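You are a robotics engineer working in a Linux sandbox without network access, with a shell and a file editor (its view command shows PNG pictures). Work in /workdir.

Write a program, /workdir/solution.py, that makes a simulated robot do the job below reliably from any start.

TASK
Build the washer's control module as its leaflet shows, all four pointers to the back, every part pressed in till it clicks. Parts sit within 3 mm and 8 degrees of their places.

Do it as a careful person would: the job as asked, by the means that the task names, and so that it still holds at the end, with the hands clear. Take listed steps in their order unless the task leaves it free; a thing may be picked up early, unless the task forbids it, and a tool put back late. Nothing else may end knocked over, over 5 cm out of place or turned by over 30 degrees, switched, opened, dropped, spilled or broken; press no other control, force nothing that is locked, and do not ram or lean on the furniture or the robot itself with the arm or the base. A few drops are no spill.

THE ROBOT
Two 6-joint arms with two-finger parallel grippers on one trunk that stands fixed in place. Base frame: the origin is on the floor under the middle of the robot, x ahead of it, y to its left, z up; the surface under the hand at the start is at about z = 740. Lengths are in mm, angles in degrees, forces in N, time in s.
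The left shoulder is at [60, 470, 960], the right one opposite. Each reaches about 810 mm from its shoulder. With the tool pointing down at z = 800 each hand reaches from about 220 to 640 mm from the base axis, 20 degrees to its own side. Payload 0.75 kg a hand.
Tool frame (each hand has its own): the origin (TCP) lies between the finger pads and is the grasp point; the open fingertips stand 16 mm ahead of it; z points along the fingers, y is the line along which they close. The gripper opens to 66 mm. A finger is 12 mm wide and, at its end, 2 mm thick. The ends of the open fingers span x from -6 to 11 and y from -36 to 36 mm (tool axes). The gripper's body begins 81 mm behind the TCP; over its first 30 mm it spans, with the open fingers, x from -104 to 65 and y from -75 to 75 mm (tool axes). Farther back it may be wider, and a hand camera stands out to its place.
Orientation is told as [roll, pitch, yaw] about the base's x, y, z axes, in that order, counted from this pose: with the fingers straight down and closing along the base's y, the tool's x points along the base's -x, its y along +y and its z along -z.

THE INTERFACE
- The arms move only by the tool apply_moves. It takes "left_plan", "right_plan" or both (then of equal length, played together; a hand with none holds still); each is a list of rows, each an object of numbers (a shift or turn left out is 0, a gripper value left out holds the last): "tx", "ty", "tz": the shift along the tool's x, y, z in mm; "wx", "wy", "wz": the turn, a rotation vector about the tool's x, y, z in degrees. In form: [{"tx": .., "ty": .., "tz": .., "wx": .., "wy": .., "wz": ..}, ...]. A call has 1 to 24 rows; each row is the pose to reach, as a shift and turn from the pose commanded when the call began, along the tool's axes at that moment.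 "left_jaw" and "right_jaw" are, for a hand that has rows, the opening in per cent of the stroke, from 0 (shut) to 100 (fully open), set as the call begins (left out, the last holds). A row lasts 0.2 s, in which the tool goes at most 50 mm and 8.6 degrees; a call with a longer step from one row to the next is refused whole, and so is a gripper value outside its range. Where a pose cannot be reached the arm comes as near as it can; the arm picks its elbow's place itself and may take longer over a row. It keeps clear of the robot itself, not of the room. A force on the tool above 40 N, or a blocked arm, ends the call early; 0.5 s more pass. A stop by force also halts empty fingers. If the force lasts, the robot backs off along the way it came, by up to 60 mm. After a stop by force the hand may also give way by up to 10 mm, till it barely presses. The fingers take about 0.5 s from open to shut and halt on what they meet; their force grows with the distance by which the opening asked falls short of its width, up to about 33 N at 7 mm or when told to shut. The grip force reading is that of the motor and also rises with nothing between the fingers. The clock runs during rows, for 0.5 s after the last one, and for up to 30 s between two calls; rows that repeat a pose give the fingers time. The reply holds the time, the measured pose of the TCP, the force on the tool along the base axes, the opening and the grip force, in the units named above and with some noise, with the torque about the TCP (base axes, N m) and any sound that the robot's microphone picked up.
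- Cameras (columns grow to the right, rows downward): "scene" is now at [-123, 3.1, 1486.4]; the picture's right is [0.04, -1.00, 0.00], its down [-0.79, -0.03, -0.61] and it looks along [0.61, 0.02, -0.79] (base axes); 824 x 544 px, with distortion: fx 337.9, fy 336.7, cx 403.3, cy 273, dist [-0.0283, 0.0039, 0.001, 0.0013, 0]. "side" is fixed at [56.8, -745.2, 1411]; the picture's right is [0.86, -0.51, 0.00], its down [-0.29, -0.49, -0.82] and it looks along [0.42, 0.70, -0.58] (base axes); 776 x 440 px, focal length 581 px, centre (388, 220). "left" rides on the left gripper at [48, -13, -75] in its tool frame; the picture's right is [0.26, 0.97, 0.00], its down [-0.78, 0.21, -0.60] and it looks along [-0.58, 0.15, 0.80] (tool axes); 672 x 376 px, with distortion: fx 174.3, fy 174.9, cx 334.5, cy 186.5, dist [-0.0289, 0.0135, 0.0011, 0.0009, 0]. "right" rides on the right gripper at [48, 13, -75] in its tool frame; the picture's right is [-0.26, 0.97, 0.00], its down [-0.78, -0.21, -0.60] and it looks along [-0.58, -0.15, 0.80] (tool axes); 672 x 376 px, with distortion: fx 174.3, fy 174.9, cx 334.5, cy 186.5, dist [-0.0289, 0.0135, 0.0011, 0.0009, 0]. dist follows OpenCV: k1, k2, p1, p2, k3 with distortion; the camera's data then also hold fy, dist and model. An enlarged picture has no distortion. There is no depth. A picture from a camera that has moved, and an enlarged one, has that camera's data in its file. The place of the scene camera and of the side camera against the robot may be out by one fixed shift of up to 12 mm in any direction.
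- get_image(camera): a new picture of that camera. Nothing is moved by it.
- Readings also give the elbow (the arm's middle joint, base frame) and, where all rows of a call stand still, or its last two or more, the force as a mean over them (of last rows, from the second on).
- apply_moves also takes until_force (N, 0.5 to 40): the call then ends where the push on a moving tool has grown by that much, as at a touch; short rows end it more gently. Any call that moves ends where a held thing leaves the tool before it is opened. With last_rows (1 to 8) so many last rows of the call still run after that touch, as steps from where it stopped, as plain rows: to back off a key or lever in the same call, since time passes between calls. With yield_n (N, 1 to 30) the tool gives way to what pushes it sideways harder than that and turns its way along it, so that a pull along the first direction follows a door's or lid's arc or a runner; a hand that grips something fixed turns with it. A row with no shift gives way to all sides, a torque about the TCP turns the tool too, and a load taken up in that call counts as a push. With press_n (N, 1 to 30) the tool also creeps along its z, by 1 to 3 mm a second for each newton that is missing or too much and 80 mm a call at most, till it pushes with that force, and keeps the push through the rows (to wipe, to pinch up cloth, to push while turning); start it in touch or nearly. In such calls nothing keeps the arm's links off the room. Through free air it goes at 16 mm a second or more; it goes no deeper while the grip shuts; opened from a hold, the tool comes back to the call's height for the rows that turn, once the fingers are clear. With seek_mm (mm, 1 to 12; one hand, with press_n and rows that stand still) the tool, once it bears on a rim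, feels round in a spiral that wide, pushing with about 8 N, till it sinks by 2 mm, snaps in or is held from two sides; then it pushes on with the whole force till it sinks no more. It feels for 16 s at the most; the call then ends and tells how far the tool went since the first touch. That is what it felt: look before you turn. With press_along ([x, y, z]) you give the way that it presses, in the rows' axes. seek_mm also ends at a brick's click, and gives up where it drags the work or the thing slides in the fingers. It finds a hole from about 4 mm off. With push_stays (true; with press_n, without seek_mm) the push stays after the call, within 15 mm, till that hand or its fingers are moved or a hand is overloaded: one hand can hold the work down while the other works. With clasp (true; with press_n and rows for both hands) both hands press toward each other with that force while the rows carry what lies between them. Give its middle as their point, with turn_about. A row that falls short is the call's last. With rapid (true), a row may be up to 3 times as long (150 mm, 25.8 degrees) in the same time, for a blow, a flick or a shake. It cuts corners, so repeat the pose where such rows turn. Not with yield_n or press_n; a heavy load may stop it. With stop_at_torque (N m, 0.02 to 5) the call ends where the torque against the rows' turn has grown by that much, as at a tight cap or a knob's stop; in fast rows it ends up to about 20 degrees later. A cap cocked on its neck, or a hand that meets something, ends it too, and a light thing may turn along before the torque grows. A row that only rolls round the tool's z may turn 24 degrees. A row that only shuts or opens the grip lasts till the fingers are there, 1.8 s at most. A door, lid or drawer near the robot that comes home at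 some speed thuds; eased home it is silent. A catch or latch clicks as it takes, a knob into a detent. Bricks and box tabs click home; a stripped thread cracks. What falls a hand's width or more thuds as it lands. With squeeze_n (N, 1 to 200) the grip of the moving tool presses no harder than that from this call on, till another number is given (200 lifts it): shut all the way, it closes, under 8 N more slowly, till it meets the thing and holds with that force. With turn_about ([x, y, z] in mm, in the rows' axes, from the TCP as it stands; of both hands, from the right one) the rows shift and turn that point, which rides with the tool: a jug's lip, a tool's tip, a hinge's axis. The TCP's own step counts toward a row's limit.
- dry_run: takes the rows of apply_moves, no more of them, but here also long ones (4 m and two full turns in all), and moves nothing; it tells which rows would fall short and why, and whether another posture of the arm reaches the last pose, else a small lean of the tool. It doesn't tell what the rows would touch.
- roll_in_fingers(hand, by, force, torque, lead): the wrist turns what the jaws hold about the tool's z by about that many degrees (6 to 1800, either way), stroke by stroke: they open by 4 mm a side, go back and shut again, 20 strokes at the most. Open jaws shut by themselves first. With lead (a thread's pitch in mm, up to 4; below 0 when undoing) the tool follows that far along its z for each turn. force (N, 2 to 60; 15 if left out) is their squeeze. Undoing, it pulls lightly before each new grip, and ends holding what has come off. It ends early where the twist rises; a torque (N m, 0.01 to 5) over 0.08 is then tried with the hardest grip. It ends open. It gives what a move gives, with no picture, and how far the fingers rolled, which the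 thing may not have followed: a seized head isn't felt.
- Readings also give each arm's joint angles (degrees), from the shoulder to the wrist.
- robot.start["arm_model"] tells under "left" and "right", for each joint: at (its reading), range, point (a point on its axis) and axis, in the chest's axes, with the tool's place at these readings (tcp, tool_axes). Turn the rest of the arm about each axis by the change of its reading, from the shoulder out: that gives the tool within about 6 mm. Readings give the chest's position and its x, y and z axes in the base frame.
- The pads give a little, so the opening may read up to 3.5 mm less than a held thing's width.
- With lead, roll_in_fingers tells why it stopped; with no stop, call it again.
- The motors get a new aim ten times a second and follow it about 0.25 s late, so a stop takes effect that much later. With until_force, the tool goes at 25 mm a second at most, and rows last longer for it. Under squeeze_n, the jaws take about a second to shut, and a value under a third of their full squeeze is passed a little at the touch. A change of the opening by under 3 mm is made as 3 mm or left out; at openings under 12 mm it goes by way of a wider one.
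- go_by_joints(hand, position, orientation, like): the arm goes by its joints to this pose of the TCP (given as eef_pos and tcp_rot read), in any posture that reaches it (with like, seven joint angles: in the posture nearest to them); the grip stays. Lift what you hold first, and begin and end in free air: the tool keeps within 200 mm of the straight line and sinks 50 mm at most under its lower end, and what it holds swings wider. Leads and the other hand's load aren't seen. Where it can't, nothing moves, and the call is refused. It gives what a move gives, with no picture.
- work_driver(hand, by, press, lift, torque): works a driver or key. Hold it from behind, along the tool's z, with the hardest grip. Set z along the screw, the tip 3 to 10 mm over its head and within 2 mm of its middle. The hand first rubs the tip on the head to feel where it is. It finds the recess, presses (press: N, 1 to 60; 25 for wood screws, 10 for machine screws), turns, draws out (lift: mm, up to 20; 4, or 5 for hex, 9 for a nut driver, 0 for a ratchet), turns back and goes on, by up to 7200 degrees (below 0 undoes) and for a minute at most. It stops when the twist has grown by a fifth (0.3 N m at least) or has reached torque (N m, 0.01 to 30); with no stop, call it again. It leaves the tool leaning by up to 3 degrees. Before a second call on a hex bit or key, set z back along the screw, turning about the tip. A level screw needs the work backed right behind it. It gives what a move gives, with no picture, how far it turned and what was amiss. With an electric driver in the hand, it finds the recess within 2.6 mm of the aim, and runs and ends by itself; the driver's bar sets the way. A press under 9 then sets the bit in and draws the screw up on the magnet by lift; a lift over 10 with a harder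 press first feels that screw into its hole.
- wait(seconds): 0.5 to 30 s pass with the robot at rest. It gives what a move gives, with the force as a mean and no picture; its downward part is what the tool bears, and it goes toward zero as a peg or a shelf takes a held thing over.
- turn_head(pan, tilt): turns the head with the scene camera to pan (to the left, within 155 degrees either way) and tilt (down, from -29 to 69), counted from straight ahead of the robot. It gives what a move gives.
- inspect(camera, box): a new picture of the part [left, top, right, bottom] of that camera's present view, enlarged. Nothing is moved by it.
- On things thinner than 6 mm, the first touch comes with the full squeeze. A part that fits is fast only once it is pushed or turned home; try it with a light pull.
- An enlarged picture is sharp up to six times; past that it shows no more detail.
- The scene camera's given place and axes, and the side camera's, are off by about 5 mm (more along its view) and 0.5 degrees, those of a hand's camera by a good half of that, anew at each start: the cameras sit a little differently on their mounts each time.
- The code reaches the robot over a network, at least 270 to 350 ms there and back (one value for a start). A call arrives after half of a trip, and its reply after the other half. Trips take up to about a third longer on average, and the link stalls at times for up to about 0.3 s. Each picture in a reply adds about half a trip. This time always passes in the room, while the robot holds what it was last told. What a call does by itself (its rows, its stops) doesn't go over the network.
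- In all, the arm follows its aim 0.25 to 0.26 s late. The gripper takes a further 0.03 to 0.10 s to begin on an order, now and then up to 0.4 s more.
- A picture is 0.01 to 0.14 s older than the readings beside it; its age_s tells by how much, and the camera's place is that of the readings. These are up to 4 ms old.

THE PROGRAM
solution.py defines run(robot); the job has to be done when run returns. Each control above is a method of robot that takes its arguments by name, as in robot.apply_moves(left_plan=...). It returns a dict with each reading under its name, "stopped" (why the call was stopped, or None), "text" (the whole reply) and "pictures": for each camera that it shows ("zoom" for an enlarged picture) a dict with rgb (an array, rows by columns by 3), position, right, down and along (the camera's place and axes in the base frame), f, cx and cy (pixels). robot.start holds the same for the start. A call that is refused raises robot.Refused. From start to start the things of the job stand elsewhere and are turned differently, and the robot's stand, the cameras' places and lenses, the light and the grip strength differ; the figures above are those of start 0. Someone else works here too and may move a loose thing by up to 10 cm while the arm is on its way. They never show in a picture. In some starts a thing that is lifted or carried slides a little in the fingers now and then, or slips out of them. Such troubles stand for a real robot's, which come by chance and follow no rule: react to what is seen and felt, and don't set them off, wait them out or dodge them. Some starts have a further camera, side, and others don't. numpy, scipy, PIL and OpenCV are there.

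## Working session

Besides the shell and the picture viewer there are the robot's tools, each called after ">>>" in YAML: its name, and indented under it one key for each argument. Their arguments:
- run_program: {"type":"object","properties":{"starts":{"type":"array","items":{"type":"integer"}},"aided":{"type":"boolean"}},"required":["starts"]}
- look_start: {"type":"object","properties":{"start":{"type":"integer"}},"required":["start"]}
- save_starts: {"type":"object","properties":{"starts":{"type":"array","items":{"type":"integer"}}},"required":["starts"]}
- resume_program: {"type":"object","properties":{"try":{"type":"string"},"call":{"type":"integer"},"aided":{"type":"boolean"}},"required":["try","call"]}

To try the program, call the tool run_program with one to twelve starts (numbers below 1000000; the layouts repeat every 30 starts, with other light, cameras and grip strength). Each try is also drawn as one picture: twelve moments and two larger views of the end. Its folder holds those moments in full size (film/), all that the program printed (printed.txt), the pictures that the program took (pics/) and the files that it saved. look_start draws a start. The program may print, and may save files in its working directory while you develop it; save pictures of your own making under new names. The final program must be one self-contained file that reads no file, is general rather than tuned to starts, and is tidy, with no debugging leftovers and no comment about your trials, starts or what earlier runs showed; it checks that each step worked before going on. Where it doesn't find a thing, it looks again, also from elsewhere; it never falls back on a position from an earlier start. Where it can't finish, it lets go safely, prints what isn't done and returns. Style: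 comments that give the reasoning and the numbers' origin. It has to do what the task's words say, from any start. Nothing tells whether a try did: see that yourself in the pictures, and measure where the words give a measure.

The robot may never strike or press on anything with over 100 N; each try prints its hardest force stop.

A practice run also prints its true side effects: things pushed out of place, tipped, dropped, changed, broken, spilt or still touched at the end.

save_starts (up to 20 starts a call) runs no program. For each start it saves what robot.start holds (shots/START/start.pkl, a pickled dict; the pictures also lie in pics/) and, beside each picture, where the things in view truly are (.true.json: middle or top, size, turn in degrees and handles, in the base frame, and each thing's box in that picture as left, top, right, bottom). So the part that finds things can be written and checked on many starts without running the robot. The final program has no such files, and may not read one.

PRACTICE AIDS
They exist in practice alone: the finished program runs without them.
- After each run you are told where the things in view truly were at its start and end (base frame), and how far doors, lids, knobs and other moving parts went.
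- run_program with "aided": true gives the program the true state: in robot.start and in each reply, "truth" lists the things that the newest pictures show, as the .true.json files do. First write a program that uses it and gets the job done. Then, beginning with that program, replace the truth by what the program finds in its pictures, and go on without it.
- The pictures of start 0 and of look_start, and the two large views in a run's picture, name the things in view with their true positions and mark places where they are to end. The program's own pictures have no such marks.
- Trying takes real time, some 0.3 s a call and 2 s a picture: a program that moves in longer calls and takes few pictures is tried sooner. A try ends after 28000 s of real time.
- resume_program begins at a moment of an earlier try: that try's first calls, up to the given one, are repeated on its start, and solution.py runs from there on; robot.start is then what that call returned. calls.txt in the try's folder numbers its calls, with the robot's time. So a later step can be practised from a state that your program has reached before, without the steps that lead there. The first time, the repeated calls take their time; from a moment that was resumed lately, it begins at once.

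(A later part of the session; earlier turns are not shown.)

View /workdir/tmp/o.png

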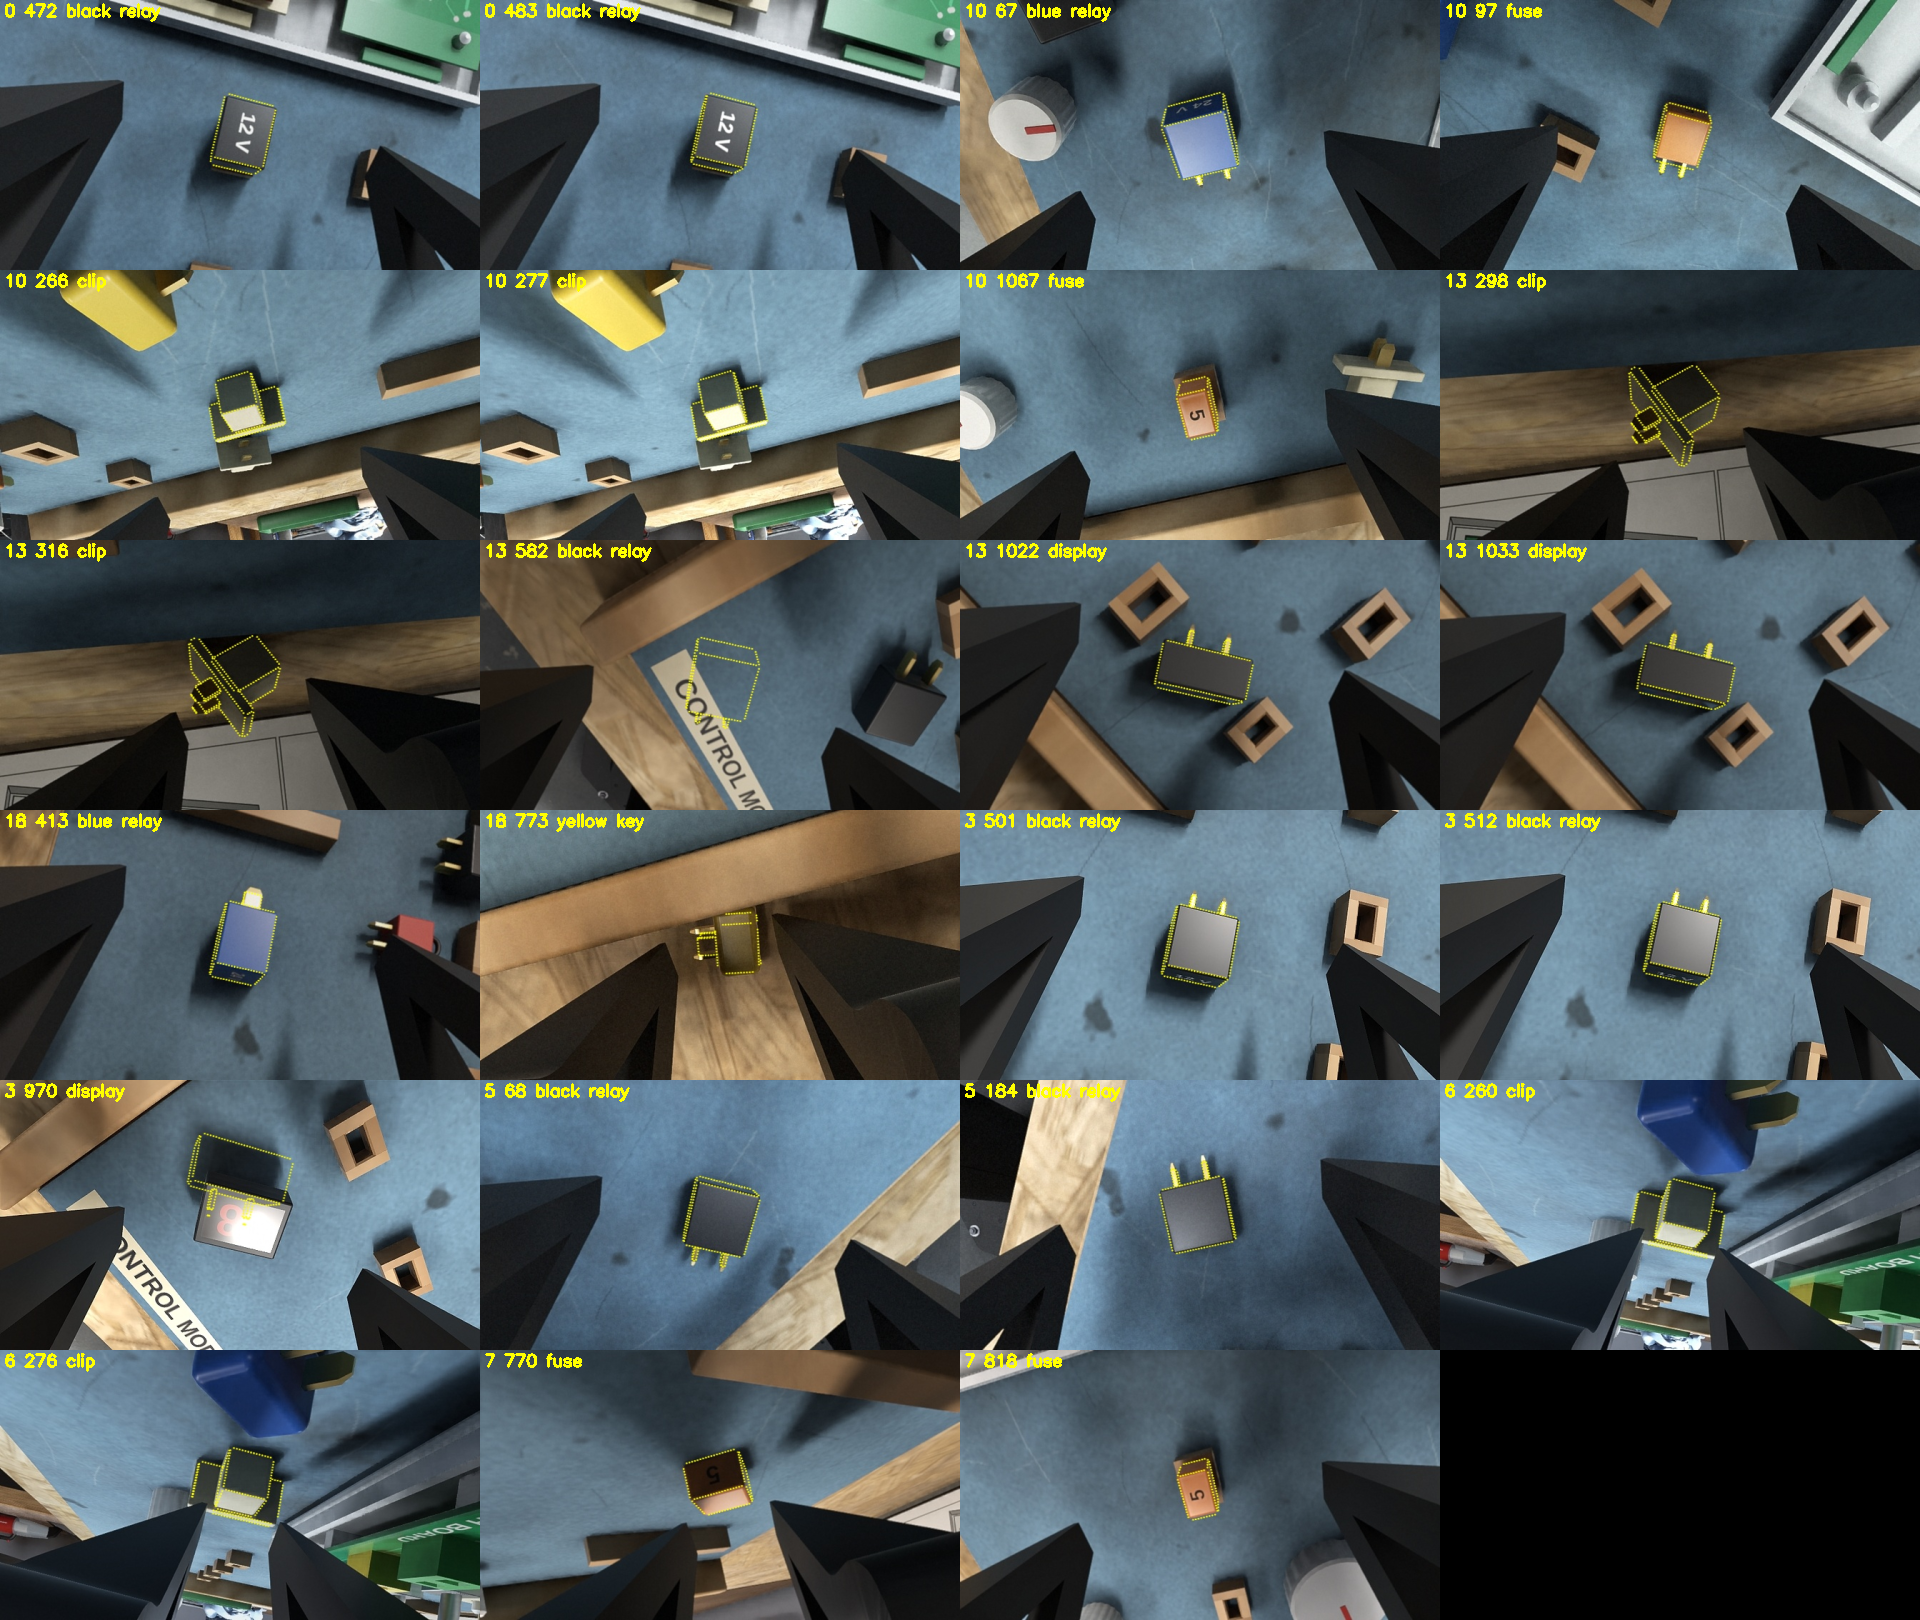

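```bash
cd /workdir && F='PLACE\|PLAN\|TROUBLE\|NO WAY\|FAILED\|FETCH\|DRAG\|SLID\|pressed\|punched\|forgets\|berth'; grep "$F" runs/028_start5/log.txt | cut -c1-150 | awk '{print NR": "$0}' | sed -n '1,60p'; grep -c PLAN runs/028_start*/log.txt; ls runs/028_start5/pics | head -8; ls runs/028_start5/pics | wc -l
```

```text
1: berth 30.8 [-135.  -18.    0.    0.    0.    0.]
2:   PLAN[65 190s] pick black relay left 10.3 at [-179. -110.    8.] lean 15>15 close Y tip [ 0.  0. 10.] -> mat [-164.  173.    8.]
3: TROUBLE a black relay is not where it was
4:   PLAN[77 224s] pick knob left 8.0 at [-155.  -12.   10.] lean 0>0 close Y tip [0.  0.  9.2] -> mat [-157.  180.    0.]
5:   PLAN[86 247s] held knob left 7.7 at [-155.  -11.   12.] lean 2>1 close Y tip [-0.2  0.  10.3] -> mat [-157.  180.    0.]
6:   PLAN[94 265s] pick jumper left 12.2 at [-107.   -2.    6.] lean 0>0 close Y tip [0.  0.  7.5] -> mat [-157.  128.    6.]
7:     hold SLID 0.80 [0.  0.2 0.3 0.2 1.9 0. ] | 1.00 [-4.7 -0.   1.8  0.2 59.9  0.2] apart 7.15 open 13.3 TRUTH err [ 0.8  0.3 -0.1] tilt 91/90 TRUTH e
8:   PLAN[104 284s] held jumper left 11.2 at [-106.   -1.    5.] lean 63>30 close Y tip [-2.6  0.   7.5] -> tray [-114.  205.    9.]
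9:     hold SLID 0.63 [ 0.5 -0.  -0.   0.   0.2 -0. ] | 0.88 [-4.5  1.2  0.5  0.8 18.7  0.1] apart 0.62 open 13.3 TRUTH err [ 0.7  0.2 -2.4] tilt 0/57 TR
10:     pressed False [-3.21  1.74 -0.37  0.74  1.41  0.1 ]
11:   PLAN[119 312s] pick clip left 17.3 at [-130.  -60.    7.] lean 10>10 close X tip [0.  0.  1.5] -> mat [-157.  143.    7.]
12:   PLAN[130 339s] held clip left 11.6 at [-130.  -60.    7.] lean 10>10 close X tip [0.2 0.4 1.1] -> mat [-157.  143.    7.]
13:   PLAN[137 354s] pick knob right 8.9 at [-207.    6.   10.] lean 38>38 close X tip [0.  0.  9.2] -> mat [ -43. -315.    0.]
14: TROUBLE the fingers missed the knob
15: forgets jumper -0.8796124584478686 0.995656894679696
16:   PLAN[159 393s] pick knob left 9.3 at [-208.    5.   12.] lean 0>0 close Y tip [0.  0.  9.2] -> mat [-157.  315.    0.]
17:   PLAN[170 422s] held knob left 9.1 at [-207.    6.   12.] lean 1>0 close Y tip [0.7 0.1 9.7] -> mat [-157.  315.    0.]
18:   PLAN[180 448s] pick black relay right 14.8 at [-179. -110.    8.] lean 30>30 close Y tip [ 0.  0. 10.] -> mat [-150. -277.    8.]
19: TROUBLE a black relay is not where it was
20:   PLAN[193 469s] pick black relay right 14.7 at [-179. -110.    8.] lean 30>30 close Y tip [ 0.  0. 10.] -> mat [-150. -277.    8.]
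21: TROUBLE a black relay is not where it was
22:   PLAN[204 490s] pick black relay right 14.8 at [-179. -110.    8.] lean 30>30 close Y tip [ 0.  0. 10.] -> mat [-150. -277.    8.]
23: TROUBLE a black relay is not where it was
24: PLACE[209 509s cpu 75 real 604] main board (37.0, 0.0, 15.7)
25:   PLAN[215 509s] pick main board left 1.6 at [ 36. 230.  23.] lean 35>35 close Y tip [-3.  0. 11.] -> housing [38. -0. 16.]
26:   PLAN[225 537s] held main board left 0.6 at [ 36. 230.  23.] lean 35>35 close Y tip [-3.6  0.1 10.7] -> housing [38. -0. 16.]
27:     pressed True [-1.02  0.93  0.29  0.72 -0.55  0.26]
28:   PLAN[247 575s] pick black relay left 11.3 at [-179. -110.    8.] lean 15>15 close Y tip [ 0.  0. 10.] -> mat [ -5. 305.   8.]
29:   PLAN[260 600s] held black relay left 10.8 at [-178. -111.    7.] lean 17>15 close Y tip [-0.6  0.2 10.2] -> mat [ -5. 305.   8.]
30:   DRAG main board left 1.1 136.8058510803141 0.23632222281953175
31: PLACE[297 675s cpu 80 real 785] knob board (-37.0, 0.0, 15.7)
32:   PLAN[297 675s] pick knob board right 5.1 at [  36. -230.   17.] lean 35>35 close Y tip [-14.  -44.    4.8] -> housing [-172.  -17.   16.]
33:   PLAN[311 706s] held knob board right 1.2 at [  36. -230.   17.] lean 35>35 close Y tip [-14.5 -43.9   4.1] -> housing [-172.  -17.   16.]
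34:     pressed True [-0.83 -0.61 -0.5  -0.98  0.57 -0.44]
35: PLACE[338 750s cpu 82 real 865] clip (0.0, 62.0, 16.1)
36:   PLAN[338 750s] pick clip left 15.2 at [-158.  135.    7.] lean 20>20 close X tip [ 0.  0. 10.] -> mat [ 1. 39.  7.]
37:   PLAN[350 781s] held clip left 14.0 at [-158.  135.    7.] lean 22>22 close X tip [ 0.2 -0.1  9.7] -> mat [ 1. 39.  7.]
38:   PLAN[359 802s] pick clip left 7.5 at [-3. 45.  7.] lean 42>52 close X tip [ 0.  0. 14.] -> housing [-137.   45.   16.]
39:     hold SLID 0.40 [ 0.8  0.3 -0.4 -0.3 -0.2 -0.3] | 0.92 [ 0.9  2.6 -2.3  2.  -2.5 -1. ] apart 2.14 open 10.7 TRUTH err [-1.6  0.4 -1.7] tilt 95/96 T
40:   PLAN[373 832s] held clip left 2.2 at [-3. 44.  7.] lean 40>54 close X tip [-0.2 -2.1 15.5] -> housing [-137.   45.   16.]
41:     pressed True [ 0.74 -0.19  0.01  0.36  1.53  1.46]
42: PLACE[393 872s cpu 90 real 1023] clip (0.0, -62.0, 16.1)
43:   PLAN[393 872s] pick clip right 19.4 at [ -28. -258.    7.] lean 25>25 close X tip [0.  3.  1.5] -> mat [-157. -262.    7.]
44:   PLAN[406 900s] held clip right 13.0 at [ -27. -258.    6.] lean 27>25 close X tip [-0.   3.3  1.9] -> mat [-157. -262.    7.]
45:   PLAN[414 918s] pick clip right 3.5 at [-156. -269.    7.] lean 42>52 close X tip [ 0.  0. 10.] -> housing [-137.  -78.   16.]
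46:   PLAN[425 941s] held clip right 2.1 at [-155. -268.    6.] lean 42>53 close X tip [-0.1 -1.  10.1] -> housing [-137.  -78.   16.]
47:     pressed True [ 1.02  0.34  0.09 -0.45 -0.84 -0.36]
48: PLACE[458 996s cpu 95 real 1185] blue relay (6.0, 30.0, 10.5)
49:   PLAN[458 996s] pick blue relay left 3.5 at [-211.  217.    8.] lean 46>45 close Y tip [ 0.  0. 13.] -> main board [-94.  13.  26.]
50:   PLAN[469 1023s] held blue relay left 1.9 at [-210.  217.    7.] lean 44>45 close Y tip [-0.3 -0.1 13.4] -> main board [-94.  13.  26.]
51:     pressed False [-0.19  0.91  3.58 -1.84  1.62 -0.11]
52:     punched True
53: PLACE[505 1096s cpu 98 real 1334] blue relay (6.0, -30.0, 10.5)
54:   PLAN[505 1096s] pick blue relay left 12.4 at [-27. 155.   8.] lean 0>0 close Y tip [ 0.  0. 10.] -> mat [ -5. 125.   8.]
55:   PLAN[519 1123s] held blue relay left 12.0 at [-26. 154.   7.] lean 3>1 close Y tip [ 0.2  0.1 10.6] -> mat [ -5. 125.   8.]
56:   PLAN[528 1145s] pick blue relay left 3.3 at [ -7. 136.   8.] lean 45>45 close Y tip [ 0.  0. 13.] -> main board [-93. -47.  26.]
57:   PLAN[541 1171s] held blue relay left 2.5 at [ -8. 135.   8.] lean 45>45 close Y tip [-0.8 -0.1 12.4] -> main board [-93. -47.  26.]
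58:     pressed True [ 0.92 -0.71  0.18 -0.83  0.61 -0.33]
59: PLACE[566 1218s cpu 101 real 1512] black relay (6.0, 58.0, 10.5)
60:   PLAN[566 1218s] pick black relay left 5.1 at [ -4. 315.   8.] lean 45>45 close Y tip [ 3.  0. 13.] -> main board [-95.  42.  26.]
runs/028_start0/log.txt:70
runs/028_start1/log.txt:66
runs/028_start10/log.txt:102
runs/028_start13/log.txt:79
runs/028_start18/log.txt:54
runs/028_start19/log.txt:60
runs/028_start3/log.txt:69
runs/028_start5/log.txt:68
runs/028_start6/log.txt:66
runs/028_start7/log.txt:62
000_left.json
000_left.png
000_right.json
000_right.png
000_scene.json
000_scene.png
000_side.json
000_side.png
1618
```

```bash
cd /workdir && for s in 0 1 3 5 6 7 10 13 18 19; do echo "== $s: $(grep PLACE runs/028_start$s/log.txt | sed 's/PLACE\[[0-9]* \([0-9]*\)s[^]]*\] \([a-z]*\) *\([a-z]\?\).*/\1:\2\3/' | awk -F: '{if($2!=p)printf "%s:%s ",$2,$1; p=$2}')"; done
```

```text
== 0: mainb:397 knobb:460 clip:533 bluer:722 blackr:876 jumper:1368 fuse:1430 greenk:1555 yellowk:1683 bluek:1955 display:2067 knob:2142 dial:2338 
== 1: mainb:612 knobb:679 clip:795 bluer:1045 blackr:1279 jumper:1445 fuse:1508 greenk:1678 yellowk:1792 bluek:1858 display:1913 knob:1993 dial:2176 
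== 3: mainb:349 knobb:408 clip:484 bluer:710 blackr:849 jumper:1366 fuse:1614 greenk:1708 yellowk:1824 bluek:1888 display:1948 knob:2024 dial:2213 
== 5: mainb:509 knobb:675 clip:750 bluer:996 blackr:1218 jumper:1456 fuse:1636 greenk:1842 yellowk:1964 bluek:2036 display:2203 knob:2279 dial:3770 knob:3846 
== 6: mainb:445 knobb:514 clip:591 bluer:1289 blackr:1457 jumper:1691 fuse:1812 greenk:1975 yellowk:2143 bluek:2203 display:2284 knob:2350 dial:2535 
== 7: mainb:522 knobb:586 clip:687 bluer:873 blackr:1093 jumper:1353 fuse:1628 greenk:1859 yellowk:1922 bluek:1976 display:2027 knob:2149 dial:2309 
== 10: mainb:471 knobb:524 clip:603 bluer:1334 blackr:1826 jumper:2066 fuse:2171 greenk:2510 yellowk:2572 bluek:2660 display:2780 knob:2980 dial:3153 
== 13: mainb:398 knobb:453 clip:530 bluer:995 blackr:1142 jumper:1365 fuse:1596 greenk:1911 yellowk:1972 bluek:2022 display:2086 knob:2445 dial:2632 knob:2722 
== 18: mainb:392 knobb:449 clip:554 bluer:760 blackr:1007 jumper:1312 fuse:1392 greenk:1528 yellowk:1591 bluek:1799 display:1856 yellowk:2045 knob:2588 dial:2738 
== 19: mainb:408 knobb:468 clip:540 bluer:789 blackr:1036 jumper:1342 fuse:1406 greenk:1553 yellowk:1655 bluek:1743 display:1847 knob:1924 dial:2129 
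```

```bash
cd /workdir && F='PLACE\|PLAN\|TROUBLE\|NO WAY\|FAILED\|FETCH\|DRAG\|SLID\|pressed\|punched\|forgets\|berth'; grep "$F" runs/028_start5/log.txt | cut -c1-150 | sed -n '/PLACE.*knob (13.0, -44/,$p' | head -40; n=$(grep -n "PLACE.*knob (13.0, -72" runs/028_start5/log.txt | head -1 | cut -d: -f1); sed -n "$n,\$p" runs/028_start5/log.txt | grep -v "follow\|settle\|shot" | cut -c1-160 | head -70
```

```text
PLACE[1090 2279s cpu 145 real 2949] knob (13.0, -44.0, 6.0)
  PLAN[1090 2279s] pick knob left 0.2 at [-156.  179.    9.] lean 0>0 close Y tip [0.  0.  9.2] -> knob board [-165.  -60.   22.]
  PLAN[1100 2301s] held knob left 0.0 at [-156.  179.   11.] lean 2>1 close Y tip [1.  0.  8.7] -> knob board [-165.  -60.   22.]
    pressed True [-2.77  1.71  2.12  1.65  1.44  0.16]
PLACE[1120 2335s cpu 147 real 3015] knob (13.0, -16.0, 6.0)
  PLAN[1120 2335s] pick knob left 1.0 at [-156.  314.    9.] lean 15>15 close X tip [ 0.   0.  12.3] -> knob board [-166.  -30.   22.]
  PLAN[1131 2357s] held knob left 0.4 at [-156.  314.   12.] lean 14>15 close X tip [-0.1  0.1 13.6] -> knob board [-166.  -30.   22.]
    pressed False [-1.06  1.7   4.31  1.01  1.38  1.04]
    punched True
PLACE[1161 2413s cpu 149 real 3117] knob (13.0, -72.0, 6.0)
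  PLAN[1161 2413s] pick knob right 1.4 at [-150. -161.   10.] lean 30>30 close X tip [ 0.   0.  12.2] -> knob board [-168.  -84.   22.]
  PLAN[1177 2445s] held knob right 1.8 at [-151. -161.   12.] lean 30>30 close X tip [-0.2 -0.8  9.3] -> knob board [-168.  -84.   22.]
    hold SLID 0.41 [-0.2  0.1  0.1  0.  -0.  -0.7] | 0.96 [  2.   -8.8   5.2 -37.3  -5.5   4. ] apart 2.57 open 19.6 TRUTH err [-0.7  3.2 -1.6] tilt 3
    pressed False [ 10.02 -21.51   2.63 -37.85  -1.79   1.43]
TROUBLE the knob does not stand in its seat as it should
forgets knob -0.255062842032294 1.0
PLACE[1242 2560s cpu 153 real 3307] knob (13.0, -72.0, 6.0)
  FETCH knob right 5.3 [-161.59 -162.16    9.83] lean 8 20.90546569107032
  FETCH knob right 5.2 [-168.75 -298.43    9.83] lean 0 20.905904126988332
  FETCH knob right 5.2 [-168.73 -314.35    9.83] lean 0 20.90135701710772
  FETCH knob right 5.2 [-169.23 -313.88    9.83] lean 0 20.900013103262964
  FETCH knob right 5.2 [-169.1  -314.07    9.83] lean 0 20.9030876713407
  FETCH knob right 5.2 [-169.12 -314.21    9.83] lean 0 20.905925378264456
  FETCH knob right 5.2 [-167.59 -312.92    9.83] lean 0 20.899482040044422
  FETCH knob right 5.2 [-168.48 -313.35    9.83] lean 0 20.90736325729497
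  FETCH knob right 5.2 [-168.81 -314.64    9.83] lean 0 20.90991495209994
  FETCH knob right 5.2 [-170.04 -313.84    9.83] lean 0 20.906135910702606
  FETCH knob right 5.2 [-170.09 -315.31    9.83] lean 0 20.90447431894828
  FETCH knob right 5.2 [-170.37 -314.69    9.83] lean 0 20.905573637032862
  FETCH knob right 5.2 [-169.25 -315.15    9.83] lean 0 20.907495751533254
TROUBLE the fingers missed the knob
PLACE[1541 3124s cpu 197 real 3798] knob (13.0, -72.0, 6.0)
  FETCH knob right 5.2 [-169.38 -315.09   10.03] lean 0 20.908859286574298
  FETCH knob right 5.2 [-170.15 -313.59    9.83] lean 0 20.90683991664012
  FETCH knob right 5.2 [-168.83 -313.69    9.83] lean 0 20.907038584225507
  FETCH knob right 5.2 [-171.03 -314.85    9.84] lean 0 20.907134738549882
  FETCH knob right 5.2 [-166.7  -313.39    9.83] lean 0 20.90718320934311
  FETCH knob right 5.2 [-169.01 -313.94    9.83] lean 0 20.902975420014556
  FETCH knob right 5.2 [-169.3  -314.45    9.83] lean 0 20.90126286384172
  FETCH knob right 5.2 [-170.91 -314.97    9.83] lean 0 20.91125405212534
PLACE[1161 2413s cpu 149 real 3117] knob (13.0, -72.0, 6.0)
  PLAN[1161 2413s] pick knob right 1.4 at [-150. -161.   10.] lean 30>30 close X tip [ 0.   0.  12.2] -> knob board [-168.  -84.   22.]
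    find 1.02 [-0.88  0.29  0.94  0.29  0.8   0.13] TRUTH err [-0.5  0.4  1.6] tilt 1/0 yaw -15/-16
    find 1.02 [-0.11 -0.22  0.23 -0.31  0.35 -0.2 ] TRUTH err [-0.5  0.2  2.9] tilt 1/0 yaw -16/-16
    at [-0.06 -0.89 -3.38] opening 29.0 of 21.0
    hold 0.91 [ 0.4 -0.1 -0.5  0.  -0.1  0.1] | 0.91 [ 0.6  0.1 -0.5  0.5 -0.8  0.2] apart 0.02 open 20.0 TRUTH err [-0.4  0.3  2.2] tilt 2/1 yaw -16/-16 
  PLAN[1177 2445s] held knob right 1.8 at [-151. -161.   12.] lean 30>30 close X tip [-0.2 -0.8  9.3] -> knob board [-168.  -84.   22.]
    hold 0.92 [ 0.4 -0.1 -0.4  0.  -0.1  0.1] | 0.92 [ 0.6  0.  -0.4  0.4 -0.8  0.1] apart 0.02 open 20.0 TRUTH err [ 0.1 -0.2  2.2] tilt 1/1 yaw -1/-1 
    locate knob board 0.88 [-0.39 -0.38  0.27  0.11  0.15 -0.03]
    try (0, 0) [ 2.8   1.82 22.59] F [-2. -1. -0.] top 14.3
      dip [ 3.51  0.98 16.89] F [-10. -10.   7.]
      push 4 0 [ 3.63  1.08 16.93] F [ -9. -10.   8.]
      push 7 1.5 [ 5.35  2.18 16.4 ] F [-9. -8. 11.]
      up [14.06  4.24 30.83] F [4. 3. 0.]
    hold 0.92 [ 0.5 -0.2 -0.1 -0.4 -0.   1.4] | 0.92 [ 0.4 -0.4 -0.  -0.9  0.1  1.3] apart 0.02 open 20.0 TRUTH err [0.9 0.5 3. ] tilt 1/3 yaw 0/0 
    locate knob board 0.89 [0.7  0.28 1.03 0.1  0.12 0.01]
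    try (0, 0) [ 1.93  0.95 20.  ] F [-5. -5. -0.] top 15.8
      dip [ 2.23  0.89 15.56] F [-6. -5.  5.]
      push 4 0 [ 1.99  1.08 15.17] F [-10. -10.   8.]
      push 7 1.5 [ 1.19  3.8  13.88] F [-10.  -6.  11.]
      push 11 2 [-0.95  6.25 10.11] F [-4. -2. 11.]
      push 15 0 [-1.09  6.73  9.62] F [-5. -3. 17.]
      push 18 0 [-1.21  7.84  8.49] F [-9. -8. 19.]
      push 18 2 [-1.08  8.14  8.2 ] F [-11. -10.  23.]
      push 18 3 [-1.31  8.6   7.61] F [-7. -6. 18.]
      up [ 3.55  8.66 19.39] F [-5. -4. -0.]
    try (1.8, 0) [ 0.87 -0.86 19.65] F [-7. -5. -0.] top 15.8
      dip [ 3.6  -4.35 11.38] F [-7. -7.  3.]
      push 4 0 [ 6.79 -9.9   3.08] F [-5. -5.  4.]
      push 7 1.5 [  7.54 -12.76  -3.64] F [-2. -4. 12.]
    hold SLID 0.41 [-0.2  0.1  0.1  0.  -0.  -0.7] | 0.96 [  2.   -8.8   5.2 -37.3  -5.5   4. ] apart 2.57 open 19.6 TRUTH err [-0.7  3.2 -1.6] tilt 3/38 yaw -5
    pressed False [ 10.02 -21.51   2.63 -37.85  -1.79   1.43]
    punch left lean 0 price 0.2
    locate knob board 0.87 [ 0.68 -0.56  0.35  0.06 -0.03  0.13]
    in seat 0.58 [-0.07  0.31  6.77 -1.78  2.43  4.09] TRUTH err [  0.  -28.1   7. ] tilt 3/0 yaw 3/0
TROUBLE the knob does not stand in its seat as it should
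forgets knob -0.255062842032294 1.0
SURVEY 1242 missing {}
PLACE[1242 2560s cpu 153 real 3307] knob (13.0, -72.0, 6.0)
  FETCH knob right 5.3 [-161.59 -162.16    9.83] lean 8 20.90546569107032
    find 1.14 [ 0.42  0.09 -0.05  1.35 -1.1   0.14] TRUTH err [-0.7 -0.4  0.9] tilt 178/180 yaw -135/-180
    find 1.11 [ 0.    0.02 -0.11  0.07 -0.04  0.85] TRUTH err [-0.7 -0.4  1. ] tilt 178/180 yaw -136/-180
    at [ 0.13 -0.06 -0.16] opening 28.9 of 20.9
SURVEY 1267 missing {}
  FETCH knob right 5.2 [-168.75 -298.43    9.83] lean 0 20.905904126988332
    find 1.18 [-0.09  0.12 -0.12  0.75  1.1   0.18] TRUTH err [-0.8 -0.5  1. ] tilt 179/180 yaw -136/169
    find 1.18 [ 0.01  0.13  0.07 -0.25  0.11  0.02] TRUTH err [-1.  -0.4  1. ] tilt 178/180 yaw -136/169
    at [0.23 0.12 1.47] opening 28.9 of 20.9
SURVEY 1290 missing {}
  FETCH knob right 5.2 [-168.73 -314.35    9.83] lean 0 20.90135701710772
    find 1.15 [-0.07  0.1  -0.11 -0.52  1.07  0.45] TRUTH err [-0.9 -0.3  1. ] tilt 179/180 yaw -134/168
    find 1.18 [-0.07 -0.02 -0.01 -0.22  0.01 -0.38] TRUTH err [-0.9 -0.2  1. ] tilt 178/180 yaw -134/168
    at [ 0.38  0.1  -0.05] opening 28.9 of 20.9
SURVEY 1313 missing {}
  FETCH knob right 5.2 [-169.23 -313.88    9.83] lean 0 20.900013103262964
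    find 1.15 [-0.22  0.17 -0.1  -1.3  -0.62 -0.06] TRUTH err [-0.2 -0.4  0.9] tilt 179/180 yaw 47/168
    find 1.15 [ 0.03 -0.11 -0.04 -0.08 -0.14 -0.29] TRUTH err [-0.2 -0.3  1.1] tilt 178/180 yaw 47/168
    at [ 0.58 -0.39  0.63] opening 28.9 of 20.9
SURVEY 1338 missing {}
  FETCH knob right 5.2 [-169.1  -314.07    9.83] lean 0 20.9030876713407
    find 1.15 [ 0.16 -0.57 -0.13  1.35  0.57  0.95] TRUTH err [-0.8 -0.5  1. ] tilt 178/180 yaw 136/168
    find 1.16 [-0.02  0.23 -0.11 -0.22  0.35  0.43] TRUTH err [-0.7 -0.3  1.2] tilt 178/180 yaw 135/168
    at [0.94 1.45 1.35] opening 28.9 of 20.9
SURVEY 1362 missing {}
  FETCH knob right 5.2 [-169.12 -314.21    9.83] lean 0 20.905925378264456
    find 1.16 [ 0.15  0.12 -0.09  1.26  0.67  0.17] TRUTH err [-0.2 -0.5  0.9] tilt 179/180 yaw -134/167
    find 1.16 [ 0.01 -0.04  0.06  0.13  0.14  0.15] TRUTH err [-0.2 -0.5  0.9] tilt 178/180 yaw -134/167
    at [ 2.45  1.66 -0.45] opening 28.9 of 20.9
SURVEY 1387 missing {}
  FETCH knob right 5.2 [-167.59 -312.92    9.83] lean 0 20.899482040044422
```

```bash
cd /workdir && grep -h "hold SLID" runs/028_start*/log.txt | wc -l;  grep -h "    hold " runs/028_start*/log.txt | wc -l; for s in 0 1 3 5 6 7 10 13 18 19; do awk -v s=$s '/PLAN\[|FETCH/{p=$4" "$5} /hold SLID/{l=$0; getline; print s, $2, p, substr(l,14)}' runs/028_start$s/log.txt; done | sed 's/TRUTH err//g; s/  */ /g' | cut -c1-230
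```

```text
42
635
0 139 clip right 0.77 [ 1. 0.2 0.4 0.6 0. -0.5] | 0.87 [ 0.8 -0.5 1.9 -0.1 0.1 -0.5] apart 2.07 open 5.6 
0 691 fuse left 0.74 [-0.5 0.5 -0.3 0.2 1.3 -0. ] | 0.88 [ 5.4 0.2 1. -0.5 -26.5 -1.1] apart 1.61 open 13.4 [-0.2 -0. -1.4] tilt 89/94 [-0.6 -0.8 2.1] tilt 117/94
0 809 yellow key 0.74 [ 0.2 0.2 -0.2 -0.1 -0.5 -0.2] | 0.91 [-2.2 0.6 -0.9 0.5 25.9 -0.6] apart 2.10 open 16.8 
0 865 yellow key 0.39 [-0.3 -0.1 0.3 -0.1 -0.2 0.2] | 0.63 [-1.2 -1.6 -1.5 -0.3 23.1 0.8] apart 2.11 open 16.8 
1 249 blue key 0.77 [-0.4 0.1 0.4 -0. -0.3 0.6] | 0.89 [ 2.9 0.1 0.4 0. -0.3 0.7] apart 3.01 open 14.6 
1 619 black relay 0.72 [-0.9 0.4 0.2 0.1 1.4 0.2] | 1.00 [-2.5 0.6 1.7 0.9 9. 0.3] apart 0.87 open 18.5 [ 0. -0.5 -2.5] tilt 2/10 [ 0.7 -0.8 -1. ] tilt 9/10
1 873 yellow key 0.88 [-0.2 0. -1. 0. -0.1 0. ] | 0.99 [-0.1 0. 1. 0.3 7.3 0.3] apart 0.65 open 17.2 
3 118 display left 0.66 [-0.4 0.9 0.6 0.4 -0.5 -0. ] | 0.87 [ 0.8 -0.3 2.2 -0.1 -0.3 -0.1] apart 2.13 open 5.6 
3 272 clip left 0.60 [-0.1 -0.5 0.3 -0.3 0. 0. ] | 0.96 [ 0.1 0.5 -1.2 -1.3 -0.3 -0.2] apart 1.74 open 10.9 [ 0.4 -0.7 -1.4] tilt 101/98 [ 1.7 -0.9 -0.1] tilt 100/98
3 803 fuse left 0.73 [-0.1 0.2 0.1 0.5 0. -0. ] | 0.89 [0.1 2. 0. 6.5 0. 0.3] apart 0.96 open 9.0 [0.3 0.7 1. ] tilt 2/2 [0.6 2. 0.9] tilt 8/2
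3 883 green key 0.86 [ 0. 0. -0.2 0.1 1.1 0.2] | 0.98 [ 0.1 0.6 -1.5 1. -6.8 1.8] apart 0.77 open 16.9 [ 0. -0.2 -0.1] tilt 1/2 [ 0.3 -0.7 -1.4] tilt 7/2
5 104 jumper left 0.80 [0. 0.2 0.3 0.2 1.9 0. ] | 1.00 [-4.7 -0. 1.8 0.2 59.9 0.2] apart 7.15 open 13.3 [ 0.8 0.3 -0.1] tilt 91/90 [ 1.4 0.6 -1.4] tilt 33/90
5 106 jumper left 0.63 [ 0.5 -0. -0. 0. 0.2 -0. ] | 0.88 [-4.5 1.2 0.5 0.8 18.7 0.1] apart 0.62 open 13.3 [ 0.7 0.2 -2.4] tilt 0/57 [-3.1 1.4 -2.1] tilt 18/57
5 373 clip left 0.40 [ 0.8 0.3 -0.4 -0.3 -0.2 -0.3] | 0.92 [ 0.9 2.6 -2.3 2. -2.5 -1. ] apart 2.14 open 10.7 [-1.6 0.4 -1.7] tilt 95/96 [-0.3 -0.7 0.6] tilt 97/96
5 731 jumper left 0.73 [ 0.2 0.4 -1. 0.3 0. 0. ] | 0.82 [ 0.7 0.1 -1. -9.7 -0. 0.3] apart 0.75 open 10.7 [-0.1 0.3 -0.7] tilt 90/91 [-0.5 0.3 -1.1] tilt 100/91
5 827 fuse right 0.72 [ 0.5 -0. 0.2 1.2 -0. -0.1] | 0.88 [ 0.6 -0.6 0.5 6.2 -0.6 -0.5] apart 0.73 open 8.9 [-0. -0.3 2.1] tilt 0/1 [0. 0.7 2.5] tilt 5/1
5 1226 knob right 0.41 [-0.2 0.1 0.1 0. -0. -0.7] | 0.96 [ 2. -8.8 5.2 -37.3 -5.5 4. ] apart 2.57 open 19.6 [-0.7 3.2 -1.6] tilt 3/38 yaw -5/2 [ 0.3 -0.2 1.5] tilt 38/38 yaw 1/2
6 115 blue key 0.76 [-0.5 0. -0.4 0.1 -0.4 -0. ] | 0.87 [ -2.9 -0.3 1.7 -0. -11.5 -0.3] apart 0.90 open 16.9 
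6 137 yellow key 0.84 [ 0.6 0. 0.4 0. -1.6 0.1] | 0.92 [ 4. 0. 5.2 0.3 -9.3 0.2] apart 0.64 open 16.9 
6 618 black relay 0.75 [-0.1 0.4 1.2 0.1 -0.6 -0. ] | 0.96 [-2.3 0.4 1.6 0.8 8.1 -0.3] apart 0.98 open 18.5 [-0.8 -0.7 -0.8] tilt 2/11 [ 0.4 -0.6 -0.4] tilt 10/11
6 720 jumper left 0.71 [ 0.2 -0.1 0.8 0.1 -1.1 -0. ] | 0.79 [-0.8 -0.3 0.7 -0.3 14.1 -0. ] apart 0.89 open 13.5 [ 0.9 -0.4 -0.9] tilt 97/90 [ 0.9 -0.2 -0.9] tilt 82/90
6 809 fuse right 0.78 [ 0.1 -0.4 -0.1 -0.6 -0. -0. ] | 0.94 [-0.3 -1.9 1. -4.2 -0. -0.4] apart 0.94 open 8.8 [-0.6 0. -0.3] tilt 2/1 [-0.3 1.2 0.8] tilt 5/1
7 202 blue key 0.78 [ 0.6 -0.1 1.5 0.2 -0.2 -0.7] | 0.93 [ 3.9 -0.1 1.5 0.2 -0.1 -0.8] apart 3.23 open 14.7 
7 639 jumper left 0.90 [ 0.4 -0. 0.3 -0. -0.5 -0. ] | 0.97 [ 3.5 -0.1 4.5 -0.1 -6.8 0.1] apart 0.84 open 13.4 [ 1. -0. -9.1] tilt 1/178 [-1.7 -0.1 -4.9] tilt 7/178
13 269 clip left 0.64 [ 0. 0.9 -0.3 0.1 0. -0. ] | 0.89 [-0.4 1.6 -1.9 3.7 0.1 0. ] apart 0.67 open 10.9 [-0.8 -0.1 0.2] tilt 95/94 [0.9 0.3 0.7] tilt 99/94
13 272 clip left 0.64 [ 0. 0.1 0.3 -0.3 -0. -0. ] | 0.83 [ 0. -1.3 -0.7 -3.5 -0. -0.2] apart 0.64 open 10.9 [-0.8 -0.2 -0.1] tilt 0/4 [-0.8 -1.3 -1.1] tilt 3/4
13 562 black relay 0.73 [ 0.4 0.7 0. 0. -0.4 0.3] | 0.85 [-1.3 0.6 2.6 0.5 10.9 0.8] apart 1.50 open 18.4 [-0.3 -1. -2.1] tilt 2/13 [ 0.1 -0.9 0.4] tilt 13/13
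13 659 jumper right 0.76 [ 0.3 -0.2 -0.4 -0.1 -0.6 0. ] | 1.00 [-6.1 -0.8 0.4 -0.2 60.7 0.5] apart 6.76 open 13.4 [ 1. 0.2 -1.4] tilt 90/90 [ 2.1 0.7 -4.2] tilt 29/90
13 702 jumper right 0.70 [-0.3 -0. -0.2 -0.4 -0.1 -0. ] | 0.86 [-2.6 -0.3 -0.8 -0.8 7.8 0.1] apart 0.65 open 13.4 [-0.4 -0.4 -1.8] tilt 92/90 [-1.2 -0.1 -3.6] tilt 84/90
13 828 fuse right 0.64 [ 0.5 -0.1 -0. -0.3 -0.1 -0. ] | 0.80 [-10.3 -5.6 3.7 -62.6 5.3 -3.6] apart 8.97 open 9.0 [-0.6 -1.4 0.4] tilt 1/0 [ 9.6 -0.5 1.6] tilt 63/0
13 830 fuse right 0.29 [-0. -0.3 0. 0.2 0. 0.1] | 0.83 [ 10.7 -5.3 -0.4 -21.8 -5.2 -2.2] apart 6.64 open 9.0 [ 9.8 1.2 -0.1] tilt 0/63 [-0.5 4.3 -0.9] tilt 22/63
13 860 fuse right 0.62 [-0.4 -0.1 0.1 0.2 -0.1 -0. ] | 0.87 [-0.9 15.6 -4.3 11.4 0.3 0.7] apart 10.93 open 9.0 [ 0.1 0.6 -0.8] tilt 89/90 [ 0.6 -4.3 13.8] tilt 100/90
13 923 green key 0.70 [-0.5 0.1 -0. 0. 0.5 0.2] | 0.91 [-0.1 0.2 0.2 0. -6.4 1. ] apart 0.73 open 17.0 [ 0.6 -0.3 -0.9] tilt 1/3 [ 0.4 -0.3 -0.6] tilt 6/3
18 101 jumper left 0.74 [ 0.3 0.4 -0.5 0. 2. -0. ] | 1.00 [-5.3 -0. 1.2 0. 62.2 -0. ] apart 6.98 open 13.3 [ 0.4 0.6 -0.7] tilt 88/90 [ 0.8 0.2 -2.8] tilt 27/90
18 514 black relay 0.74 [ 0. 0.6 0.7 0.2 -0.1 0.2] | 0.95 [-2. 0.2 1.9 0.2 6.1 0.6] apart 0.99 open 18.3 [-0.9 -0.6 -1.5] tilt 1/7 [ 0.5 -0.3 -0.4] tilt 7/7
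18 690 fuse left 0.91 [ 0.4 0. -0.3 0. 0.7 0.1] | 0.98 [ 3.1 0.2 2.6 0.1 -4.2 0.4] apart 0.70 open 13.3 [ 1.3 -0.3 -0.8] tilt 1/2 [-0.9 -0.5 2.2] tilt 6/2
18 750 green key 0.69 [-0.2 0. 0.2 0. 0.4 0.1] | 0.95 [ 1.4 0. 0.9 0.3 -5.4 0.7] apart 0.61 open 16.7 [ 1.8 0.4 -0.9] tilt 0/2 [ 0.4 0.3 -0.2] tilt 6/2
18 1217 dial left 0.54 [-0.5 -0.9 0.8 0.5 -0.2 7. ] | 0.80 [-1.6 -2.4 -2.4 -4.5 3.3 2.9] apart 1.40 open 36.0 [-0.1 -0.5 7. ] tilt 1/2 yaw 7/4 [-0.7 -1.1 3.8] tilt 5/2 yaw 3/4
19 120 fuse left 0.71 [-0.1 0. 0.4 -0.1 -0.3 0. ] | 0.85 [-9.2 -0.2 4.9 -0.9 63.3 0.3] apart 4.87 open 13.5 [ 0.9 0.5 -0.1] tilt 91/90 [ 0.1 2. -4.7] tilt 27/90
19 122 fuse left 0.73 [ 0.4 0. 0.2 -0. -1.1 -0. ] | 0.96 [ 5.5 0.8 2.2 1.1 -55.8 -1.9] apart 4.56 open 13.5 [ 1.2 -4.1 -3.6] tilt 91/153 [ 2. -4.3 -2.6] tilt 146/153
19 274 clip left 0.71 [ 0.1 0.2 0. -0.6 -0. -0.1] | 0.79 [-0.4 21.3 5.9 63.5 -0.7 -1.2] apart 10.98 open 10.8 [ 0. -0.2 0.2] tilt 0/3 [-0.8 16.3 3.5] tilt 64/3
19 277 clip left 0.38 [-0. 0.4 -0.2 1.1 0. -0. ] | 0.90 [ 0.2 -19. 14.5 -58.5 -0.5 1.3] apart 11.35 open 10.8 [ 1.5 -12.6 11.5] tilt 96/33 [ 1.4 -1.6 -4.5] tilt 36/33
```

```bash
cd /workdir && n=$(grep -n "PLACE.*knob (13.0, -72" runs/028_start5/log.txt | head -1 | cut -d: -f1); sed -n "$n,\$p" runs/028_start5/log.txt | cut -c1-160 | head -62; grep "^right\|^left\|calibrated" runs/028_start*/log.txt | cut -c1-200 | grep -v calibrated; sed -n '1177,1200p' runs/028_start5/calls.txt | cut -c1-200
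```

```text
PLACE[1161 2413s cpu 149 real 3117] knob (13.0, -72.0, 6.0)
  PLAN[1161 2413s] pick knob right 1.4 at [-150. -161.   10.] lean 30>30 close X tip [ 0.   0.  12.2] -> knob board [-168.  -84.   22.]
      follow 15 [ 0.03  0.6  -0.34] [ 0.02  0.06  0.01 -0.2  -0.05  0.14] [-1.   -1.    1.    0.51  1.   -1.  ]
      follow 18 [2.37 2.03 3.79] [ 0.1  -0.1  -0.56 -0.41 -0.02  0.31] [ 0.02  1.    1.    1.   -1.   -1.  ]
    find 1.02 [-0.88  0.29  0.94  0.29  0.8   0.13] TRUTH err [-0.5  0.4  1.6] tilt 1/0 yaw -15/-16
      shot 1165
      follow 2 [-0.65  0.23  0.  ] [ 0.22 -0.09  0.02 -0.76 -0.09  0.76] [-1. -1. -1.  1.  1. -1.]
      follow 3 [-0.92  0.51  4.81] [ 0.15 -0.72  0.4  -0.27 -0.03  0.13] [ 1.    1.    0.71  1.   -1.   -1.  ]
      settle [-0.88  0.52  4.82] 0.38
      settle [0.1  1.08 4.96] 0.75
      settle [-1.82  1.23  4.42] 0.34
      settle [-0.09  0.56  3.43] 0.98
    find 1.02 [-0.11 -0.22  0.23 -0.31  0.35 -0.2 ] TRUTH err [-0.5  0.2  2.9] tilt 1/0 yaw -16/-16
      shot 1171
      follow 3 [-1.44  0.62  3.72] [ 0.19 -0.72  0.69 -0.04 -0.38  0.11] [ 1.  1.  1.  1. -1. -1.]
      settle [-1.37  0.63  3.74] 0.33
      settle [-0.38  0.56  3.61] 0.56
      settle [0.06 0.89 3.38] 0.89
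    at [-0.06 -0.89 -3.38] opening 29.0 of 21.0
      follow 6 [-1.09  2.34  6.57] [ 0.29 -0.77  0.2  -0.19 -0.02  0.16] [-0.01 -1.   -1.   -1.    1.    1.  ]
    hold 0.91 [ 0.4 -0.1 -0.5  0.  -0.1  0.1] | 0.91 [ 0.6  0.1 -0.5  0.5 -0.8  0.2] apart 0.02 open 20.0 TRUTH err [-0.4  0.3  2.2] tilt 2/1 yaw -16/-16 
  PLAN[1177 2445s] held knob right 1.8 at [-151. -161.   12.] lean 30>30 close X tip [-0.2 -0.8  9.3] -> knob board [-168.  -84.   22.]
      follow 7 [-3.11  2.26  6.09] [ 0.39 -0.95  0.72 -0.09 -0.27 -0.21] [ 0.  1.  1.  1. -1. -1.]
    hold 0.92 [ 0.4 -0.1 -0.4  0.  -0.1  0.1] | 0.92 [ 0.6  0.  -0.4  0.4 -0.8  0.1] apart 0.02 open 20.0 TRUTH err [ 0.1 -0.2  2.2] tilt 1/1 yaw -1/-1 
    locate knob board 0.88 [-0.39 -0.38  0.27  0.11  0.15 -0.03]
      shot 1180
      follow 4 [-3.37  2.74  5.35] [ 0.45 -0.85  0.65 -0.17 -0.24  0.29] [-0.  1.  1.  1. -1. -1.]
      follow 2 [-4.1   2.11 -1.71] [ 0.45 -0.16  0.6  -0.12 -0.41  0.2 ] [ 1.   -0.39  1.   -0.68 -1.    0.48]
      settle [-4.14  2.04 -1.74] 0.23
      settle [-4.09  0.34 -1.25] 0.56
      settle [-3.42 -0.87 -0.88] 0.87
      settle [-5.67 -0.89 -8.63] 0.69
      settle [-1.76 -1.41 -2.68] 0.52
      settle [-1.   -0.02  1.84] 0.6
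      settle [-2.25 -1.14 -4.78] 0.25
    try (0, 0) [ 2.8   1.82 22.59] F [-2. -1. -0.] top 14.3
      dip [ 3.51  0.98 16.89] F [-10. -10.   7.]
      push 4 0 [ 3.63  1.08 16.93] F [ -9. -10.   8.]
      push 7 1.5 [ 5.35  2.18 16.4 ] F [-9. -8. 11.]
      follow 3 [-5.24 -0.75 -4.58] [ 0.3  -0.73  2.22  0.1  -0.96 -0.33] [-0. -1. -1. -1.  1.  1.]
      up [14.06  4.24 30.83] F [4. 3. 0.]
      follow 5 [-3.26  4.02  8.48] [ 0.45 -0.96  0.36  0.14 -0.12 -0.02] [-1.   -1.    1.   -0.91 -1.   -1.  ]
    hold 0.92 [ 0.5 -0.2 -0.1 -0.4 -0.   1.4] | 0.92 [ 0.4 -0.4 -0.  -0.9  0.1  1.3] apart 0.02 open 20.0 TRUTH err [0.9 0.5 3. ] tilt 1/3 yaw 0/0 
    locate knob board 0.89 [0.7  0.28 1.03 0.1  0.12 0.01]
      shot 1196
      follow 5 [-0.8   2.24  5.44] [ 0.25 -0.33 -0.41 -0.35  0.38  0.2 ] [-0.  1.  1.  1. -1. -1.]
      follow 2 [-1.75  1.09  1.07] [ 0.19 -0.16  0.1  -0.07  0.07 -0.03] [ 1.    1.   -1.   -1.    1.    0.31]
      settle [-1.78  1.07  1.06] 0.27
      settle [-1.41  1.59  1.21] 0.35
      settle [-1.72  1.6   0.42] 0.62
      settle [-2.97 -0.03 -2.7 ] 0.27
      settle [-2.84 -0.83 -1.36] 0.72
      settle [-1.41  0.68 -0.15] 0.13
      settle [-1.34 -0.28 -0.7 ] 0.2
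    try (0, 0) [ 1.93  0.95 20.  ] F [-5. -5. -0.] top 15.8
      dip [ 2.23  0.89 15.56] F [-6. -5.  5.]
      push 4 0 [ 1.99  1.08 15.17] F [-10. -10.   8.]
      push 7 1.5 [ 1.19  3.8  13.88] F [-10.  -6.  11.]
      push 11 2 [-0.95  6.25 10.11] F [-4. -2. 11.]
      push 15 0 [-1.09  6.73  9.62] F [-5. -3. 17.]
      push 18 0 [-1.21  7.84  8.49] F [-9. -8. 19.]
      push 18 2 [-1.08  8.14  8.2 ] F [-11. -10.  23.]
runs/028_start0/log.txt:left 8 [0.2 0.6 0.4 0.2 1.4 0.1 0.3 0.6]
runs/028_start0/log.txt:right 8 [0.5 0.4 0.7 0.1 0.5 0.3 0.7 0.5]
runs/028_start1/log.txt:left 8 [0.6 0.7 0.2 0.3 0.5 0.1 0.7 0.3]
runs/028_start1/log.txt:right 8 [0.7 0.7 0.9 0.3 1.1 0.3 0.8 0.3]
runs/028_start10/log.txt:left 8 [0.8 0.7 0.2 0.2 3.  0.3 0.3 0.2]
runs/028_start10/log.txt:right 8 [0.8 0.3 0.8 0.3 0.3 0.3 0.5 0.5]
runs/028_start13/log.txt:left 8 [0.7 0.4 0.2 0.4 0.7 0.6 0.6 0.1]
runs/028_start13/log.txt:right 8 [0.4 0.4 1.  0.4 1.2 0.7 0.4 0.4]
runs/028_start18/log.txt:left 8 [0.4 0.4 0.2 0.1 0.5 0.3 0.5 0.4]
runs/028_start18/log.txt:right 8 [1.  0.7 0.8 0.4 1.8 0.4 0.5 0.5]
runs/028_start19/log.txt:left 8 [0.3 0.2 0.3 0.1 0.4 0.4 0.7 0.2]
runs/028_start19/log.txt:right 8 [0.5 0.6 0.7 0.5 1.6 0.4 0.5 0.4]
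runs/028_start3/log.txt:left 8 [0.4 0.3 0.2 0.1 0.3 0.5 0.8 0.3]
runs/028_start3/log.txt:right 8 [0.5 0.6 0.6 0.2 0.5 0.4 0.2 0.4]
runs/028_start5/log.txt:left 8 [0.8 0.1 0.3 0.2 0.5 0.2 0.6 0.4]
runs/028_start5/log.txt:right 8 [0.6 0.7 0.3 1.  0.6 1.  0.9 0.3]
runs/028_start6/log.txt:left 8 [0.3 0.5 0.6 0.2 0.6 0.2 0.9 0.3]
runs/028_start6/log.txt:right 8 [0.8 0.9 1.  0.4 1.6 0.7 0.4 0.5]
runs/028_start7/log.txt:left 8 [0.6 0.4 0.2 0.6 0.5 0.5 0.5 0.3]
runs/028_start7/log.txt:right 8 [0.8 0.4 0.8 0.3 0.2 0.3 0.5 0.2]
1177 2445.6 s inspect
1178 2448.7 s apply_moves
1179 2449.0 s inspect
1180 2449.6 s inspect
1181 2452.1 s apply_moves
1182 2454.1 s apply_moves
1183 2455.8 s apply_moves
1184 2457.5 s apply_moves
1185 2459.3 s apply_moves
1186 2460.9 s apply_moves
1187 2462.6 s apply_moves
1188 2464.3 s apply_moves
1189 2466.2 s apply_moves
1190 2468.1 s apply_moves
1191 2470.0 s apply_moves
1192 2471.2 s apply_moves
1193 2473.3 s apply_moves
1194 2475.8 s apply_moves
1195 2476.1 s inspect
1196 2476.7 s inspect
1197 2479.5 s apply_moves
1198 2481.4 s apply_moves
1199 2483.0 s apply_moves
1200 2484.7 s apply_moves
```

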